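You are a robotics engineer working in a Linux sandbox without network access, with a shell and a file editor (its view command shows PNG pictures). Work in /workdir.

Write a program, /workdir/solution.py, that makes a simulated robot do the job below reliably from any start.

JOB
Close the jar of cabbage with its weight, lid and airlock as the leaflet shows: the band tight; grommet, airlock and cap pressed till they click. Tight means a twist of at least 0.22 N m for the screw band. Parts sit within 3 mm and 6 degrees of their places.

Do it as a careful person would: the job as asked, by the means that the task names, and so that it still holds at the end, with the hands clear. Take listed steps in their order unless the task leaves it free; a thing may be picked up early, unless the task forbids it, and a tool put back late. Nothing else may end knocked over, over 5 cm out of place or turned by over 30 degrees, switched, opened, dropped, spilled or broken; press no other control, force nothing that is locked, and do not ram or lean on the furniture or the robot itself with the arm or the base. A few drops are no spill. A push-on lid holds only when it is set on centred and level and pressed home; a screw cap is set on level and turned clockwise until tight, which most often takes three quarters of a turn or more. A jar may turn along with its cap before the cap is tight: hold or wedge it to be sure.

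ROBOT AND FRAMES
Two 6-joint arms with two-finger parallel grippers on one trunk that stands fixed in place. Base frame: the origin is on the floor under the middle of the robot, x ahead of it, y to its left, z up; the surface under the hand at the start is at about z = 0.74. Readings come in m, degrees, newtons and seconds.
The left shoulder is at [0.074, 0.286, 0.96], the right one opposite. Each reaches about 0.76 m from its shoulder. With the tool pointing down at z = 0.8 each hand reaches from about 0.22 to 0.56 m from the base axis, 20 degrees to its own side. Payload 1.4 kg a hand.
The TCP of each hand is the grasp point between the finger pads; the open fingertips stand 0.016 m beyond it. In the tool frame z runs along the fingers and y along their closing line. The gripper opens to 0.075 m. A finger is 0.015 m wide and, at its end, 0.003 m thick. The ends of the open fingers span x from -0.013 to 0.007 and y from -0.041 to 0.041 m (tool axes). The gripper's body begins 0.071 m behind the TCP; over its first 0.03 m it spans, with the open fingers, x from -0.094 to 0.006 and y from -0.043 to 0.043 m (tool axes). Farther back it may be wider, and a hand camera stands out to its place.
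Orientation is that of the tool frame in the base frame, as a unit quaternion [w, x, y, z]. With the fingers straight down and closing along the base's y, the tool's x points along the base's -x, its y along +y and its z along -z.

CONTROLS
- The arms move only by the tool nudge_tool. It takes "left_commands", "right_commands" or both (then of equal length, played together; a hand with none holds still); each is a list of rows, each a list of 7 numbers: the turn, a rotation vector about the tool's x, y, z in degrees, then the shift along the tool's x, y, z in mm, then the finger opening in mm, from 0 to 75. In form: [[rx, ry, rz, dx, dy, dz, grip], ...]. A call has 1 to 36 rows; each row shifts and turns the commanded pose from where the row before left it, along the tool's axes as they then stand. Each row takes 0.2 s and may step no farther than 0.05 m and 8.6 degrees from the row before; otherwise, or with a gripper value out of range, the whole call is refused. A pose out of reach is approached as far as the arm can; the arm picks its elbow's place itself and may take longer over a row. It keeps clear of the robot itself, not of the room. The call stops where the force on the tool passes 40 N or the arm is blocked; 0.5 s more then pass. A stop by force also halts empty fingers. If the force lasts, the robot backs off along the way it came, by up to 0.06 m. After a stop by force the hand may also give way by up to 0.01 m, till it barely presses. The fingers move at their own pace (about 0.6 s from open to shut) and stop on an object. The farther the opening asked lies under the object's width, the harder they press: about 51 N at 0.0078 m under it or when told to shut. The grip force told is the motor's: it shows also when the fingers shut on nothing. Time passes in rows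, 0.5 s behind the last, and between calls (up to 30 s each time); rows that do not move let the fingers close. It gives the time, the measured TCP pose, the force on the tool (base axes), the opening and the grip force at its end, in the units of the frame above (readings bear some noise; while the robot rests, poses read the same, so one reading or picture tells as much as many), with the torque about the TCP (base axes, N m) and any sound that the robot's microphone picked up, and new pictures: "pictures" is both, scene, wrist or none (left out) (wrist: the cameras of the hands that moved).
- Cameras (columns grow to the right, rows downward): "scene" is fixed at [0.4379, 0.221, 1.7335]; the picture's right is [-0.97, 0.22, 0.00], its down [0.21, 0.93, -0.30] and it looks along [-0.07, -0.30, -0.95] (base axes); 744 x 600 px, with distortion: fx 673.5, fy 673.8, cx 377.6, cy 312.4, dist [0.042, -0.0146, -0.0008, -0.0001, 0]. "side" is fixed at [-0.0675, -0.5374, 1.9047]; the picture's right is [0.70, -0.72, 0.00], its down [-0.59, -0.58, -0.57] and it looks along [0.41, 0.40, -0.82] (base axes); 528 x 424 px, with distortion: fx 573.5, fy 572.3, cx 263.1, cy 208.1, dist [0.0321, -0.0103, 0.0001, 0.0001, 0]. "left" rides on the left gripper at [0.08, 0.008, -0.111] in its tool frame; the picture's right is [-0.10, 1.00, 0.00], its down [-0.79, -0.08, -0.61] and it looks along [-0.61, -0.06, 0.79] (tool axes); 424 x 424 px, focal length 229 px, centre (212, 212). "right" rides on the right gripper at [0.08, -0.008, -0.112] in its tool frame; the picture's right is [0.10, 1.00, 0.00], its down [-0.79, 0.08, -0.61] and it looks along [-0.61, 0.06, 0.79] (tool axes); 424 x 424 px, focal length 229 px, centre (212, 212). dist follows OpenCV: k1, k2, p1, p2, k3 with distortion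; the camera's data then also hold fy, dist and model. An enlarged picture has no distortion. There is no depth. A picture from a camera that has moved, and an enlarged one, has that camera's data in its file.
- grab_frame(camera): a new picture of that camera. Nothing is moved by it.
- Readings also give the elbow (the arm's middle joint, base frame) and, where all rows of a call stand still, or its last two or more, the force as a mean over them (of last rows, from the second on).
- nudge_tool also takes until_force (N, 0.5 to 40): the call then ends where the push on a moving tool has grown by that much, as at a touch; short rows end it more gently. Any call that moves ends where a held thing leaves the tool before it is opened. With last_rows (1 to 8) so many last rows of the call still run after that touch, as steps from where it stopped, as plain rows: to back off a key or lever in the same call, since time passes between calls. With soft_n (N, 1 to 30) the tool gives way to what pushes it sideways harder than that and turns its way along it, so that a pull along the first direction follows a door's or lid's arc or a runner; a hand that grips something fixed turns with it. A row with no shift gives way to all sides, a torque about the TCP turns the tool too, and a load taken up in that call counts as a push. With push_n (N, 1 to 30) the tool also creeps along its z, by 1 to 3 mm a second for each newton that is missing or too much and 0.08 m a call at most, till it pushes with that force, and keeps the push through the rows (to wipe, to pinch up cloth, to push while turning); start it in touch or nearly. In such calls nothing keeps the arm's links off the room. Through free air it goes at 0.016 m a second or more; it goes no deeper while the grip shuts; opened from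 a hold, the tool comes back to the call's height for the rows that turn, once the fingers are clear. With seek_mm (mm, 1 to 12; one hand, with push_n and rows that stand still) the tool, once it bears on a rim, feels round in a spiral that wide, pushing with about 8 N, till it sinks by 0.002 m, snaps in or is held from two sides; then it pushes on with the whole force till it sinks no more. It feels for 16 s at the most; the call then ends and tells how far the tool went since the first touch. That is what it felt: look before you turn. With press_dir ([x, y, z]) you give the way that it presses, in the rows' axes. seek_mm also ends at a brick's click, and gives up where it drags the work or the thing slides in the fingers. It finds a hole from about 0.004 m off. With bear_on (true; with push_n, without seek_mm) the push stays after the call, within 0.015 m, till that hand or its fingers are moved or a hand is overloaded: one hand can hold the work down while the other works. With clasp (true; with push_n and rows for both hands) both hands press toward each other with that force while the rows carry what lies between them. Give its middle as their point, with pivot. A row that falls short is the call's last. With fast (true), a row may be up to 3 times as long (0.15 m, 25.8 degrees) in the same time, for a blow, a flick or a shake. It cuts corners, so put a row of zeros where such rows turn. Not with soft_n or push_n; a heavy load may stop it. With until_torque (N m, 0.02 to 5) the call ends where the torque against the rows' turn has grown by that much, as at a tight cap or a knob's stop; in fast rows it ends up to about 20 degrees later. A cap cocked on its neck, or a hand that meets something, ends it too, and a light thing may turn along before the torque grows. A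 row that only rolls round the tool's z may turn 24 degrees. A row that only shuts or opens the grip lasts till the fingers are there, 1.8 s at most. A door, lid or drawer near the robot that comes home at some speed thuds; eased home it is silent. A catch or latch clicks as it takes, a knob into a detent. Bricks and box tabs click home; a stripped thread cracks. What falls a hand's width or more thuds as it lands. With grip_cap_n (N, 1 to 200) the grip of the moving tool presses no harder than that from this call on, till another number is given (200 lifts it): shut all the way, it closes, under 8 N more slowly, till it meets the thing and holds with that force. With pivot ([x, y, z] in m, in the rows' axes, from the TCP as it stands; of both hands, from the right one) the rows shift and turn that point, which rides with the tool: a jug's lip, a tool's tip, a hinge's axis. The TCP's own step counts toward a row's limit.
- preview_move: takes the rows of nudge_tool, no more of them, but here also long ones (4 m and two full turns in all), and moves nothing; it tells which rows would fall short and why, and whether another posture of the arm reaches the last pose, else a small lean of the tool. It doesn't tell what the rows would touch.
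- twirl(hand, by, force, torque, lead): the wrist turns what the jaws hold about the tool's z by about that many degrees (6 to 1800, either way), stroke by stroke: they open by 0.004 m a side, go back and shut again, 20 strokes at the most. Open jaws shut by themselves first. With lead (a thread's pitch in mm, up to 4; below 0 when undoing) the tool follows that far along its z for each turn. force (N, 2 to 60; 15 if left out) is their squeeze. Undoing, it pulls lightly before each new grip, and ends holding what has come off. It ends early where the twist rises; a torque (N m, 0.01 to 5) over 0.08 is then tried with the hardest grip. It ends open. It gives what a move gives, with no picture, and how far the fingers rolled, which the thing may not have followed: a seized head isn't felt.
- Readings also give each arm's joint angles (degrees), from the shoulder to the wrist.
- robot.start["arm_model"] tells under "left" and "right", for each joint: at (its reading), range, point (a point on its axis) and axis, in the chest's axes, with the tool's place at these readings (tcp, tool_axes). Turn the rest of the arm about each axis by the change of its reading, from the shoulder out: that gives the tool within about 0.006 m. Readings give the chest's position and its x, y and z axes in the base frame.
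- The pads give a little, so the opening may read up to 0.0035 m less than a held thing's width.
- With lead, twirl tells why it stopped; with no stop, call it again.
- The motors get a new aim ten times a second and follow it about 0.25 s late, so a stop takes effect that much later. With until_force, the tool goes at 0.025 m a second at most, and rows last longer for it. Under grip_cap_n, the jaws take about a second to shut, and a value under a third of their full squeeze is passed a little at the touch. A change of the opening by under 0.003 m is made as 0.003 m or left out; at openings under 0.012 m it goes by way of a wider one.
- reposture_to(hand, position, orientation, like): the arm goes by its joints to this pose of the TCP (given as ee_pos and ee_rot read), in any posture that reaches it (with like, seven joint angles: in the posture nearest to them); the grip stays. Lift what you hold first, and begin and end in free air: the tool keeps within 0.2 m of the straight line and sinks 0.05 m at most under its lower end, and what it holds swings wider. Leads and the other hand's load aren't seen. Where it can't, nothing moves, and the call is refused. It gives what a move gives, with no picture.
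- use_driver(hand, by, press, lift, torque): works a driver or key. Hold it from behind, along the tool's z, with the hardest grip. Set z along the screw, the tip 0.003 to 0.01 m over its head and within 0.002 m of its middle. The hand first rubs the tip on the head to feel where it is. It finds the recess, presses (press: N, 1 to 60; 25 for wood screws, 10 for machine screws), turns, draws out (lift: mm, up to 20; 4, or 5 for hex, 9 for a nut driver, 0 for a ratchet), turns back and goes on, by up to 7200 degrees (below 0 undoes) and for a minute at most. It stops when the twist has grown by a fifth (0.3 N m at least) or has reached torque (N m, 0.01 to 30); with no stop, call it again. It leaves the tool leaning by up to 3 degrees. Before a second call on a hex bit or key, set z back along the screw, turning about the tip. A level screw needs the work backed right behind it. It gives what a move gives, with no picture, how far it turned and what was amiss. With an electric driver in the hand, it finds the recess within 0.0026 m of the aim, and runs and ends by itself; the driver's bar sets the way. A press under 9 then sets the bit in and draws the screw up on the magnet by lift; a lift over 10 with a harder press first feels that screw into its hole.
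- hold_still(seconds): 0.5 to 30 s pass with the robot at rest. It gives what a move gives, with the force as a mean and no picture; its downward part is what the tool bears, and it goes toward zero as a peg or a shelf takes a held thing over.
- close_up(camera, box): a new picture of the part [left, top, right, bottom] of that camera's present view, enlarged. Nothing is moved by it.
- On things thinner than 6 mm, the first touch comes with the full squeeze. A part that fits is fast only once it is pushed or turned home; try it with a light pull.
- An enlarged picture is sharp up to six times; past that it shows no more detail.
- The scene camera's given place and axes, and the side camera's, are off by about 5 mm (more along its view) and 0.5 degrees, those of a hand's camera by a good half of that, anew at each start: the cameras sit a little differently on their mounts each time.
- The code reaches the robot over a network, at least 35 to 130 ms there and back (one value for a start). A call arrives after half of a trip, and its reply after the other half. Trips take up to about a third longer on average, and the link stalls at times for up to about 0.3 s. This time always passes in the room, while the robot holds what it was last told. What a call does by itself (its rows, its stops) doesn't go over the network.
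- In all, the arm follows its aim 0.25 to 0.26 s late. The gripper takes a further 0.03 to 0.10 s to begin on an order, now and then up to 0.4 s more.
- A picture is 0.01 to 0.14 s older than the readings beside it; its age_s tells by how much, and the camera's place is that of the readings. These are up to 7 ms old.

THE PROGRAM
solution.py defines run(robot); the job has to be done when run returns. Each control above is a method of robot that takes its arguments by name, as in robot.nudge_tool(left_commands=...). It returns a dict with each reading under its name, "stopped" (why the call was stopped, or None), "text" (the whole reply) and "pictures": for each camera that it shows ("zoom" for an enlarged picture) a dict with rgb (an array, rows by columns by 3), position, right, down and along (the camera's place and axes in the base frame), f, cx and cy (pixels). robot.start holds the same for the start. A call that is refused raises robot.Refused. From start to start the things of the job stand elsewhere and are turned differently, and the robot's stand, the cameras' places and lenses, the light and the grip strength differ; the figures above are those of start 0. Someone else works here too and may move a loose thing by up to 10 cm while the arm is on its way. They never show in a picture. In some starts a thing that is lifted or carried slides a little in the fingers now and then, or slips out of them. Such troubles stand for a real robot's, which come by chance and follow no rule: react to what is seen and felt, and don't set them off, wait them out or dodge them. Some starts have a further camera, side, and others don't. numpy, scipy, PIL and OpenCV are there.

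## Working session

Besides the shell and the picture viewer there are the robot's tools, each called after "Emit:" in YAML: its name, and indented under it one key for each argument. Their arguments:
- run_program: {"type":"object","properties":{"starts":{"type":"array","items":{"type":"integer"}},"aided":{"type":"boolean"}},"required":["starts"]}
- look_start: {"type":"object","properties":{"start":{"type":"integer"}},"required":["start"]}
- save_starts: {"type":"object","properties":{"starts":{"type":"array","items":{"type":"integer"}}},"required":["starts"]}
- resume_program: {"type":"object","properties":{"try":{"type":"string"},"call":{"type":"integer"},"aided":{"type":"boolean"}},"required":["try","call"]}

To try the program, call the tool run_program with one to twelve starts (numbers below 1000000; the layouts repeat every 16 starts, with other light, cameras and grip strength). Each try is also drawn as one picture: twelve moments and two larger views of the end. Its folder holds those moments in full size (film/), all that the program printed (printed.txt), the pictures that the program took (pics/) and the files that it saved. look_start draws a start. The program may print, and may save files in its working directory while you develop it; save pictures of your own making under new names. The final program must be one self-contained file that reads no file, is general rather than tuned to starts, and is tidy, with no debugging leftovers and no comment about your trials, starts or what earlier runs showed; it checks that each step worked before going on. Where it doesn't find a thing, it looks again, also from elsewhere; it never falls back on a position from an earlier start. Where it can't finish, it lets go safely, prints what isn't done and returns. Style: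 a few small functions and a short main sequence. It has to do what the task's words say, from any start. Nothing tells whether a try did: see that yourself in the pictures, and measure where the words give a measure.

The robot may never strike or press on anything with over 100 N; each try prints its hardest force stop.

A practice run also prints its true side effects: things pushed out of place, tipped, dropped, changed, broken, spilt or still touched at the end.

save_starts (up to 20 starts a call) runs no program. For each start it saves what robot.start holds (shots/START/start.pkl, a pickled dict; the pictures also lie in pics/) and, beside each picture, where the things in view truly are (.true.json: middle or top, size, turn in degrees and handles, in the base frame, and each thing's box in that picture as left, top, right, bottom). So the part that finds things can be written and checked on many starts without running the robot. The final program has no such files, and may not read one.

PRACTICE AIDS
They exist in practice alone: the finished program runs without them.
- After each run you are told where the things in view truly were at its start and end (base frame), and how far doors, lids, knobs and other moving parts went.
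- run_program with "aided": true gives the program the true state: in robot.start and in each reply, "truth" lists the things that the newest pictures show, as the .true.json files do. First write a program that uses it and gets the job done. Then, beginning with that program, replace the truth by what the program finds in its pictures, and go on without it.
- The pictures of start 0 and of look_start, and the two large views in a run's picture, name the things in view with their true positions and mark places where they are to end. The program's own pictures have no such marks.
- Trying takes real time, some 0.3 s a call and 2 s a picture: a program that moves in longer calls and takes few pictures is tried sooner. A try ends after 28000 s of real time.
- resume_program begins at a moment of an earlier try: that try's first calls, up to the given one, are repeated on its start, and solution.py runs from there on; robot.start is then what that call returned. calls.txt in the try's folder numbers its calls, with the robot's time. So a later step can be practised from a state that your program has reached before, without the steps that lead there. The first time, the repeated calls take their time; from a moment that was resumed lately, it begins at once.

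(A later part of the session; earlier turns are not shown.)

```bash
cd /workdir; wc -l src/*.py dev/*.py dev/*.sh
```

```text
   149 src/a_geom.py
   183 src/b_shapes.py
   179 src/c_view.py
    46 src/d_parts.py
   214 src/e_room.py
   229 src/f_arm.py
   131 src/g_plan.py
   167 src/h_find.py
   216 src/i_handle.py
   166 src/j_fasten.py
     6 dev/bad.py
    52 dev/base0.py
    28 dev/bundle.py
    26 dev/common.py
     4 dev/ed.py
    14 dev/fake.py
    25 dev/ik0.py
    27 dev/j1.py
    11 dev/j2.py
    27 dev/j3.py
    12 dev/jumps.py
    23 dev/kin0.py
    80 dev/lib.py
    13 dev/mont.py
    13 dev/obs.py
    14 dev/obs2.py
    34 dev/p1.py
    11 dev/p10.py
    21 dev/p11.py
    19 dev/p12.py
    34 dev/p2.py
    17 dev/p3.py
    28 dev/p4.py
    20 dev/p5.py
    34 dev/p6.py
    19 dev/p7.py
    15 dev/p8.py
    14 dev/p9.py
    32 dev/phys.py
    16 dev/q1.py
    16 dev/q2.py
    17 dev/q3.py
     9 dev/q4.py
    11 dev/q5.py
    12 dev/r1.py
     9 dev/r2.py
    32 dev/r3.py
    31 dev/s1.py
    18 dev/s2.py
    25 dev/shapes0.py
     7 dev/show.py
    23 dev/t1.py
    24 dev/t10.py
    13 dev/t11.py
     9 dev/t2.py
    35 dev/t3.py
    47 dev/t4.py
    26 dev/t5.py
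    17 dev/t6.py
    54 dev/t7.py
    16 dev/t8.py
    10 dev/t9.py
   111 dev/vis0.py
   102 dev/wrap.py
     3 dev/mk.sh
     1 dev/s1.sh
     3 dev/sum.sh
  3050 total
```

```bash
cd /workdir; cat src/a_geom.py src/b_shapes.py src/c_view.py
```

```text
"""Closes a jar of cabbage with its weight, lid and airlock, in the leaflet's order."""
from collections import namedtuple
from copy import copy
from functools import cache
from itertools import islice, product

import cv2
import numpy as np
from scipy.optimize import least_squares
from scipy.spatial import cKDTree
from scipy.spatial.transform import Rotation

UP = np.array([0.0, 0.0, 1.0])
TABLE = 0.74
RAD = np.pi / 180
MM = 0.001


class Failed(Exception):
    """A step did not work."""


# ---------------------------------------------------------------- geometry

def norm(v):
    return np.linalg.norm(v, axis=-1)


def unit(v):
    v = np.asarray(v, float)
    return v / (norm(v)[..., None] + 1e-12)


def rot(v):
    v = np.array(v, float)
    return Rotation.from_rotvec(v.reshape(-1, 3)).as_matrix().reshape(v.shape + (3,))


def rotvec(R):
    return Rotation.from_matrix(R).as_rotvec()


def angle(a, b):
    return np.arccos(np.clip(np.sum(a * b, -1), -1, 1))


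def frame(R=np.eye(3), p=np.zeros(3)):
    T = np.zeros(np.broadcast_shapes(np.shape(R)[:-2], np.shape(p)[:-1]) + (4, 4))
    T[..., :3, :3], T[..., :3, 3], T[..., 3, 3] = R, p, 1
    return T


def carry(T, X):
    """The points X, given in the frame T, in the outer frame."""
    return X @ np.swapaxes(T[..., :3, :3], -1, -2) + (T[..., None, :3, 3] if np.ndim(X) > 1 else T[..., :3, 3])


def shifted(T, d):
    return frame(p=d) @ T


def turned(T, v, about):
    return frame(rot(v), about - rot(v) @ about) @ T


def between(A, B, t):
    t = np.asarray(t, float)[..., None]
    return frame(rot(t * rotvec(B[:3, :3] @ A[:3, :3].T)) @ A[:3, :3], A[:3, 3] + t * (B - A)[:3, 3])


def align(a, b):
    """The rotation vector that takes direction a to direction b."""
    return unit(np.cross(a, b)) * angle(a, b)[..., None]


def heading(az):
    return np.stack([np.cos(az), np.sin(az), 0 * az], -1)


def leaning(az, lean):
    """Tool axes with the fingers down, their tips swung by lean toward the heading az."""
    return rot(np.multiply.outer(az, UP)) @ rot(np.multiply.outer(lean, [0, -1, 0])) @ np.diag([-1.0, 1, -1])


# ---------------------------------------------------------------- arm kinematics

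SIDES = {'left': 1, 'right': -1}
LIMITS = np.radians([[-140, 140], [-88, 118], [16, 175], [-88, 88], [-88, 88], [-118, 118]])
LINKS = np.array([[0, 0, 0], [0.02, 0, 0], [0, 0, 0.264], [0.245, 0, 0.06], [0.074, 0, 0], [0, 0, 0]])
AXES = np.eye(3)[[2, 1, 1, 1, 2, 0]]
STIFFNESS = np.array([80, 80, 80, 10, 10, 10.0])  # N m per radian
FLANGE = frame([[0, 0, 1], [0, 1, 0], [-1, 0, 0]], [0.1663, 0, -0.044])


def shoulder(side):
    return np.array([0.06, 0.3 * SIDES[side], 0.96])


def chain(side, q):
    """The frames of the six joints and of the tool."""
    q = q - np.array([0, 0, np.pi / 2, 0, 0, 0])
    frames = [frame(p=shoulder(side))]
    for j in range(6):
        frames.append(frames[-1] @ frame(rot(q[..., j, None] * AXES[j]), LINKS[j]))
    return frames[1:] + [frames[-1] @ FLANGE]


def fk(side, q):
    return chain(side, q)[-1]


def jacobian(side, q):
    *joints, tool = chain(side, q)
    axes = [F[:3, :3] @ a for F, a in zip(joints, AXES)]
    return np.array([np.r_[np.cross(a, (tool - F)[:3, 3]), a] for F, a in zip(joints, axes)]).T


def ik(side, T):
    x, z = T[..., :3, 0], T[..., :3, 2]
    wrist = T[..., :3, 3] - 0.044 * x - 0.1663 * z - shoulder(side)
    az = np.arctan2(wrist[..., 1], wrist[..., 0])
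    out, left = heading(az), heading(az + np.pi / 2)
    xo, xl, zo, zl = [np.sum(u * v, -1) for u in (x, z) for v in (out, left)]
    pitch, yaw = np.arctan2(-z[..., 2], zo), np.arcsin(np.clip(zl, -1, 1))
    c, s = np.cos(pitch), np.sin(pitch)
    roll = np.arctan2(xl * np.cos(yaw) - (xo * c - x[..., 2] * s) * np.sin(yaw), -xo * s - x[..., 2] * c)
    r, h = norm(wrist[..., :2]) - 0.02 - 0.074 * c, wrist[..., 2] + 0.074 * s
    upper, fore = 0.264, np.hypot(0.245, 0.06)
    bend = np.arccos(np.clip((r * r + h * h - upper ** 2 - fore ** 2) / (2 * upper * fore), -1, 1))
    lift = np.arctan2(r, h) - np.arctan2(fore * np.sin(bend), upper + fore * np.cos(bend))
    elbow = bend + np.arctan2(0.06, 0.245)
    return np.stack([az, lift, elbow, pitch - lift - elbow + np.pi / 2, yaw, roll], -1)


def strength(side, q, point):
    """The greatest downward force at a point that the joints keep up without counting as blocked."""
    levers = [np.cross(F[..., :3, :3] @ axis, point - F[..., :3, 3])[..., 2] for F, axis in zip(chain(side, q), AXES)]
    return (0.185 * STIFFNESS / (np.abs(np.stack(levers, -1)) + 1e-6)).min(-1)


def leeway(q):
    """How far the joints are from their nearest limit."""
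    return np.minimum(q - LIMITS[:, 0], LIMITS[:, 1] - q).min(-1)


def read_pose(reading, side):
    return frame(Rotation.from_quat(np.roll(reading[side + '_ee_rot'], -1)).as_matrix(), reading[side + '_ee_pos'])


# ---------------------------------------------------------------- shapes

def posed(centre, axis):
    return frame(rot(align(UP, unit(np.asarray(axis) + [1e-6, 0, 0]))), centre)


def tube_gap(P, radius, low, high, bore=-1.0):
    """Signed distance of points from a cylinder or tube about the z axis."""
    r, h = norm(P[..., :2]), np.abs(P[..., 2] - (low + high) / 2) - (high - low) / 2
    r = np.maximum(r - radius, bore - r)
    return np.hypot(np.maximum(r, 0), np.maximum(h, 0)) + np.minimum(np.maximum(r, h), 0)


def box_gap(P, half):
    d = np.abs(P) - half
    return norm(np.maximum(d, 0)) + np.minimum(d.max(-1), 0)


def strokes(corners, step):
    """Points and tangents along a chain of straight lines."""
    X, tangents = [], []
    for a, b in zip(corners[:-1], corners[1:]):
        n = max(1, round(norm(b - a) / step))
        X.append(a + np.outer((np.arange(n) + 0.5) / n, b - a))
        tangents.append(np.tile(unit(b - a), (n, 1)))
    return np.concatenate(X), np.concatenate(tangents)


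class Turned:
    """A solid of revolution about z, its origin at half height.

    profile: (radius, height, crispness of the circle there), anticlockwise, in mm.
    bulk: tubes (radius, from, to, bore) that enclose it. core: its opaque part, if it is see-through.
    """

    def __init__(self, profile, bulk, core=None):
        profile = np.array(profile, float)
        self.height = profile[:, 1].max() * MM
        self.bulk = np.array([(*tube, -1000)[:4] for tube in bulk]) * MM - [0, self.height / 2, self.height / 2, 0]
        self.corners, self.crisp = profile[:, :2] * MM - [0, self.height / 2], profile[:, 2]
        self.radius = self.corners[:, 0].max()
        self.size = np.hypot(self.radius, self.height / 2)
        self.step = min(2 * MM, self.size / 14)
        self.sides = np.roll(self.corners, -1, 0) - self.corners
        self.normals = unit(self.sides[:, ::-1] * [1, -1])
        self.convex = np.sum(np.roll(self.normals, 1, 0) * self.sides, 1) < 0
        counts = (2 * np.pi * self.corners[:, 0] / self.step).astype(int) * (self.crisp >= 0)
        self.circle = np.repeat(np.arange(len(counts)), counts)
        self.phase = np.concatenate([(np.arange(n) + 0.5) / max(n, 1) for n in counts]) * 2 * np.pi
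        self.clear = core is not None
        solid = np.zeros((int(self.height * 1e4) + 9, int(self.radius * 1e4) + 4), np.uint8)
        cv2.fillPoly(solid, [np.round(np.array(core or profile)[:, :2] * 10 + [0, 4]).astype(np.int32)], 1)
        self.solid = cv2.erode(solid, np.ones((3, 3), np.uint8)) > 0
        self.hull = np.array([k * r * heading(t) + h * UP for r, *ends, _ in self.bulk for h in ends
                              for k in (1, 0.75) for t in np.arange(16) * np.pi / 8])

    def gap(self, P):
        return np.min([tube_gap(P, *c) for c in self.bulk], 0)

    def contains(self, P):
        rows, columns = self.solid.shape
        return self.solid[np.clip(((P[..., 2] + self.height / 2) * 1e4 + 4.5).astype(int), 0, rows - 1),
                          np.clip((norm(P[..., :2]) * 1e4 + 0.5).astype(int), 0, columns - 1)]

    def edges(self, eye):
        """The points, tangents and weights of the edges seen from eye."""
        k, az, far = self.circle, np.arctan2(eye[1], eye[0]), norm(eye[:2]) + 1e-9
        out = heading(self.phase + az)
        X = [out * self.corners[k, :1] + UP * self.corners[k, 1:]]
        sight = np.c_[np.sum((eye - X[0]) * out, 1), eye[2] - X[0][:, 2]]
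        below, above = np.sum(self.normals[k - 1] * sight, 1), np.sum(self.normals[k] * sight, 1)
        crease = (below > 0) & (above > 0) | self.clear
        weights = [np.where((below * above < 0) & self.convex[k], 1, self.crisp[k] * crease)]
        tangents = [np.cross(UP, out)]
        for n, p, side, crisp in zip(self.normals, self.corners, self.sides, self.crisp):
            cos = (p[0] - n[1] * (eye[2] - p[1]) / n[0]) / far if n[0] > 0.2 and crisp >= 0 else 2
            count = round(norm(side) * far / norm(eye) / self.step)
            for sign in (1, -1) if abs(cos) < 1 and count else ():
                plane = np.array([heading(az + sign * np.arccos(cos)), UP])
                X.append((p + np.outer((np.arange(count) + 0.5) / count, side)) @ plane)
                tangents.append(np.tile(unit(side) @ plane, (count, 1)))
                weights.append(np.ones(count))
        X, tangents, weights = map(np.concatenate, (X, tangents, weights))
        keep = np.flatnonzero(weights)
        reach = np.r_[0.3, 0.6, np.arange(1, 2000 * self.size, 500 * self.step)] * MM
        keep = keep[~self.contains(X[keep, None] + unit(eye - X[keep])[:, None] * reach[:, None]).any(1)]
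        return X[keep], tangents[keep], weights[keep]


def hidden(X, eye, screens):
    """Which points lie behind one of the screens (shape, pose), seen from eye."""
    behind = np.zeros(len(X), bool)
    for screen, S in screens:
        P = carry(np.linalg.inv(S), X)
        sight = unit(carry(np.linalg.inv(S), eye) - P)
        reach = np.linspace(-1.5, 1.5, 60) * screen.size - np.sum(P * sight, 1)[:, None]
        behind |= screen.contains(P[:, None] + sight[:, None] * np.maximum(reach, MM)[..., None]).any(1)
    return behind


class Stack:
    """Things (shape, pose) that sit on one another, taken as one."""
    size, step = 0.04, 2 * MM

    def __init__(self, members):
        self.members = members

    def edges(self, eye):
        found = []
        for shape, T in self.members:
            X, tangents, weights = shape.edges(carry(np.linalg.inv(T), eye))
            X = carry(T, X)
            seen = ~hidden(X, eye, [member for member in self.members if member[0] is not shape]) & (X[:, 2] > -0.08)
            found.append((X[seen], tangents[seen] @ T[:3, :3].T, weights[seen] * shape.step / self.step))
        return tuple(map(np.concatenate, zip(*found)))


class Board:
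    """A square wooden board with rounded corners."""
    height = 18 * MM

    def __init__(self, width):
        self.half = np.array([width, width, self.height]) / 2
        self.size, self.step, corner = norm(self.half), 4 * MM, 9 * MM
        outline = [(width / 2 - corner) * 2 ** 0.5 * heading((k + 0.5) * np.pi / 2) + corner * heading((k + t) * np.pi / 2)
                   for k in range(4) for t in (0, 0.33, 0.67, 1)]
        self.outline, self.tangents = strokes(np.array(outline + outline[:1]), self.step)
        self.hull = self.outline + UP * self.height / 2

    def gap(self, P):
        return box_gap(P, self.half)

    def contains(self, P):
        return self.gap(P) < -MM

    def edges(self, eye):
        X, lift = self.outline, UP * self.height / 2
        near = np.sum((eye - X) * np.cross(self.tangents, UP), 1) > 0.04 * eye[2]
        return (np.r_[X + lift, X[near] - lift], np.r_[self.tangents, self.tangents[near]],
                np.r_[np.ones(len(X)), np.full(near.sum(), 0.5)])


class Leaflet:
    """A sheet that leans back on a prop; its foot runs along y."""
    half = np.array([0.0965, 0.21, 0.1325])
    height, size, step = 2 * half[2], norm(half), 0.01
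    hull = np.array([(x, y, z) for x, z in ((-1, -1), (0.39, 1), (1, -1)) for y in (-1, 1)]) * half

    def gap(self, P):
        return np.maximum(box_gap(P, self.half), (P - self.hull[0]) @ unit(np.cross(self.hull[2] - self.hull[0], [0, 1, 0])))

    def edges(self, eye):
        X, tangents = strokes(self.hull[[0, 1, 3, 2, 0]], self.step)
        return X, tangents, np.ones(len(X))


class Fingers:
    """The gripper's fingers in the tool frame, at a given opening."""
    size, step = 0.04, 1.5 * MM

    def __init__(self, opening):
        self.half = opening / 2

    def edges(self, eye):
        lines = [[(6.08, 0.3, 15.93), (6.08, 2.44, 15.93), (6.17, 7.52, -12.41), (6.47, 15.63, -32.31)],
                 [(-4.49, 0, 15.75), (-26.2, 0.46, -8.05)]]
        parts = [strokes((np.array(line) * MM + [0, self.half, 0]) * [1, s, 1], self.step)
                 for line in lines for s in (1, -1)]
        X, tangents = map(np.concatenate, zip(*parts))
        return X, tangents, np.ones(len(X))

    @staticmethod
    def section(z):
        """How far back a finger reaches and how thick it is at z, all in mm."""
        return np.interp(z, [-56, -8, 16], [-105, -26, -4.5]), np.interp(z, [-56, -32, -12, 16], [25, 15.6, 7.5, 2.5])

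    def contains(self, P, margin=0.7):
        x, y, z = P[..., 0] / MM, (np.abs(P[..., 1]) - self.half) / MM, P[..., 2] / MM
        back, thick = self.section(z)
        finger = (y > -margin) & (y < thick + margin) & (z < 16 + margin) & (x > back - margin)
        return (x < 6.2 + margin) & (z > -170) & (x > -106) & (finger | (z < -68) & (np.abs(P[..., 1]) < 0.045))


# ---------------------------------------------------------------- fitting shapes to pictures

def likeness(rgb, colours, tolerance):
    """How near each pixel is to a range of colours, 0 to 1."""
    def features(c):
        return np.log(np.float32(c) + 8) @ np.float32([[1, 0, 0], [-1, -1, 0.15], [0, 1, 0]])
    pixels, ends, least = features(rgb), features(colours), np.inf
    for a, b in zip(ends[:-1], ends[1:]):
        nearest = a + np.clip((pixels - a) @ (b - a) / np.sum((b - a) ** 2), 0, 1)[..., None] * (b - a)
        least = np.minimum(least, norm(pixels - nearest) / (tolerance * (1 + 2.5 * norm(nearest[..., :2]))))
    return np.exp(-0.5 * least ** 2)


class View:
    """A picture without distortion, the camera's place, and the things that may hide others in it."""

    def __init__(self, picture, gains=1.0):
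        self.R = rot(rotvec(np.c_[picture['right'], picture['down'], picture['along']]))
        self.eye, self.screens = np.array(picture['position']), []
        self.f, self.centre = picture['f'], np.array([picture['cx'], picture['cy']]) - 0.5
        self.rgb = cv2.GaussianBlur(picture['rgb'].astype(np.float32), (0, 0), 1.0) * np.float32(gains)
        self.extent, self.tint, self.maps = np.array(self.rgb.shape[1::-1]), np.ones_like(self.rgb[..., 0]), {}

    @property
    def camera(self):
        return frame(self.R, self.eye)

    @camera.setter
    def camera(self, T):
        self.R, self.eye = T[:3, :3], T[:3, 3]

    def favour(self, colours):
        """From now on edges count less where none of these colours is near."""
        self.maps, self.tint = {}, 0.4 + 0.6 * cv2.dilate(np.float32(likeness(self.rgb, colours, 0.07)), np.ones((9, 9)))
        return self

    def showing(self, seen, T):
        """A copy whose camera is moved so that what it shows at the pose seen lies at T."""
        view = copy(self)
        view.eye = self.eye + (T - seen)[:3, 3]
        view.screens = [(screen, shifted(S, (T - seen)[:3, 3])) for screen, S in self.screens]
        return view

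    def pixel(self, X):
        d = (X - self.eye) @ self.R
        return self.centre + self.f * d[..., :2] / np.maximum(d[..., 2:], 1e-3)

    def scale(self, X):
        return self.f / np.maximum((X - self.eye) @ self.R[:, 2], 1e-3)

    def ray(self, u):
        u = (u - self.centre) / self.f
        return np.concatenate([u, np.ones_like(u[..., :1])], -1) @ self.R.T

    def at_height(self, u, z):
        ray = self.ray(u)
        return self.eye + ray * (z - self.eye[2]) / np.minimum(ray[..., 2:], -1e-3)

    def box(self, centre, radius):
        """The part of the picture that shows a ball, or None."""
        u, r = self.pixel(centre), radius * self.scale(centre) / (unit(centre - self.eye) @ self.R[:, 2])
        low, high = np.maximum(u - r, 0), np.minimum(u + r, self.extent)
        return [int(v) for v in (*low, *high)] if (high - low).min() > max(0.7 * r, 8) else None

    def outline(self, shape, T, screened=True):
        """A shape's edge points, their pixels, normals and weights, and the share that is in sight."""
        X, tangents, weights = shape.edges(carry(np.linalg.inv(T), self.eye))
        X, tangents = carry(T, X), tangents @ T[:3, :3].T
        u = self.pixel(X)
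        normals = unit(self.pixel(X + 1e-4 * tangents) - u)[:, ::-1] * [-1, 1]
        seen = (np.abs(u - self.extent / 2) < self.extent / 2 - 4).all(1) | (not screened)
        seen &= ~hidden(X, self.eye, self.screens if screened else ())
        return X[seen], u[seen], normals[seen], weights[seen], weights[seen].sum() / weights.sum()

    def crossings(self, u, normals, reach):
        """The four clearest edges along each normal: their offsets and strengths."""
        steps = np.arange(-reach, reach + 1)
        line = np.float32(u[:, None] + np.arange(-reach - 5, reach + 6)[:, None] * normals[:, None])
        across = np.float32(normals[:, None, ::-1] * [-2.5, 2.5])
        profile = sum(cv2.remap(self.rgb, line + k * across, None, cv2.INTER_LINEAR, borderMode=cv2.BORDER_REPLICATE)
                      for k in (-1, 0, 1)) / 3
        slope = norm(profile[:, 2:] - profile[:, :-2]) / 2
        before, here, after = slope[:, 3:-5], slope[:, 4:-4], slope[:, 5:-3]
        offsets = steps + np.clip(0.5 * (before - after) / np.minimum(before - 2 * here + after, -1e-9), -0.5, 0.5)
        relief = np.maximum(here - np.minimum(slope[:, :-8], slope[:, 8:]), 0) / (profile[:, 5:-5].mean(2) + 40)
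        strengths = (here >= before) * (here > after) * relief ** 2 / (relief ** 2 + 0.014 ** 2)
        best = np.argsort(-strengths, 1)[:, :4]
        return np.take_along_axis(offsets, best, 1), np.take_along_axis(strengths, best, 1)

    def directions(self, shrink):
        """Maps of how clearly an edge runs through each pixel, for twelve directions of its normal."""
        small = cv2.resize(np.log(self.rgb + 20), None, fx=shrink, fy=shrink, interpolation=cv2.INTER_AREA)
        gx, gy = cv2.Sobel(small, -1, 1, 0) / 8, cv2.Sobel(small, -1, 0, 1) / 8
        xx, yy, xy = (gx * gx).sum(2), (gy * gy).sum(2), (gx * gy).sum(2)
        maps = [((xx - yy) * np.cos(t) + 2 * xy * np.sin(t)) / (xx + yy + 0.035 ** 2) for t in np.arange(12) * np.pi / 6]
        return np.maximum(np.float32(maps), 0) ** 2 * cv2.resize(self.tint, xx.shape[::-1], interpolation=cv2.INTER_AREA)


def belief(shift, tilt, spin=1e-4, axis=UP):
    """The information matrix of a pose known to within these spreads (m, rad)."""
    H = np.diag(np.r_[np.ones(3) / np.square(shift), np.ones(3) / tilt ** 2])
    H[3:, 3:] += np.outer(axis, axis) * (1 / spin ** 2 - 1 / tilt ** 2)
    return H


def difference(A, B):
    return np.r_[(A - B)[:3, 3], rotvec(A[:3, :3] @ B[:3, :3].T)]


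Match = namedtuple('Match', 'pose share evidence')


def fit(views, shape, T, prior, slack=1.5 * MM):
    """Moves a shape on to the edges in the views, held toward T by the prior."""
    home = T
    for stage in (1, 0.55, 0.3, 0.15):
        terms, step = [], np.zeros(6)
        for view in views:
            X, u, normals, weights, _ = view.outline(shape, T)
            if len(X) >= 12:
                spread, d = max(stage * slack * view.scale(T[:3, 3]), 1.0), (X - view.eye) @ view.R
                offsets, strengths = view.crossings(u, normals, int(2.5 * spread) + 2)
                J = np.c_[normals, -np.sum(normals * d[:, :2], 1) / d[:, 2]] * view.f / d[:, 2:] @ view.R.T
                terms.append((np.c_[J, np.cross(X - T[:3, 3], J)] / spread, offsets / spread, strengths, weights))
        if not terms:
            break
        J, offsets, strengths, weights = map(np.concatenate, zip(*terms))
        for s in (1, 1, 0.85, 0.7, 0.7):
            match = strengths * np.exp(-0.5 * ((offsets - (J @ step)[:, None]) / s) ** 2)
            total = match.sum(1) + 1e-9
            weighted = J.T * weights * total / (total + 0.25) * np.minimum(1, 1.5 * strengths.max(1)) / (9 * s * s)
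            step = np.linalg.solve(weighted @ J + prior, weighted @ ((match * offsets).sum(1) / total) + prior @ difference(home, T))
        T = shifted(turned(T, step[3:], T[:3, 3]), step[:3])
    verdicts = np.array([judge(view, shape, T) for view in views])
    return Match(T, verdicts[:, 0].mean(), verdicts[:, 1].sum())


def judge(view, shape, T):
    """What share of a shape's edges the view shows, and by how much those outweigh the missing ones."""
    X, u, normals, weights, in_sight = view.outline(shape, T)
    if len(X) < 12:
        return 0.0, -1.0
    pitch = shape.step * view.scale(T[:3, 3])
    spread = max(0.13 * pitch, 1.0)
    offsets, strengths = view.crossings(u, normals, int(2.5 * spread) + 2)
    match = (strengths * np.exp(-0.5 * (offsets / spread) ** 2)).max(1)
    apart = u[:, None] - u
    crowd = np.exp(-0.5 * (np.sum(apart * normals, 2) / (1.5 * spread)) ** 2 - 0.5 * (norm(apart) / pitch) ** 2)
    weights = weights / crowd.sum(1)
    return match @ weights / weights.sum() * min(1, in_sight / 0.3), (match - 0.3) @ weights * shape.step / shape.size


def slide(view, shape, poses, reach, grain=0.45):
    """Slides each pose across the picture to where its edges match best; gives the scores and the poses there."""
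    scale = view.scale(poses[0][:3, 3])
    shrink = round(min(1, 1 / (grain * shape.step * scale)), 2)
    maps = view.maps[shrink] = view.maps[shrink] if shrink in view.maps else view.directions(shrink)
    r = int(reach * scale * shrink) + 1
    limit, maps = np.array(maps.shape[:0:-1]) + r, np.pad(maps, ((0, 0), (2 * r + 1,) * 2, (2 * r + 1,) * 2))
    scores, found = [], []
    for T in poses:
        _, u, normals, weights, _ = view.outline(shape, T, screened=False)
        way = np.round(np.arctan2(normals[:, 1], normals[:, 0]) * 12 / np.pi).astype(int) % 12
        u = np.clip(np.round((u + 0.5) * shrink - 0.5), -r - 1, limit).astype(int) + r + 1
        score = np.zeros((2 * r + 1, 2 * r + 1), np.float32)
        for (x, y), k, w in zip(u.tolist(), way.tolist(), weights.tolist()):
            score += w * maps[k, y:y + 2 * r + 1, x:x + 2 * r + 1]
        offset = (np.array(np.unravel_index(score.argmax(), score.shape))[::-1] - r) / shrink
        scores.append(score.max() / weights.sum())
        found.append(shifted(T, view.R[:, :2] @ offset / view.scale(T[:3, 3])))
    return np.array(scores), np.array(found)


def sweep(view, shape, poses, reach, grain=0.45):
    """The poses, slid on to the picture's edges, the best first."""
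    scores, found = slide(view, shape, poses, reach, grain)
    return found[np.argsort(-scores)]
```

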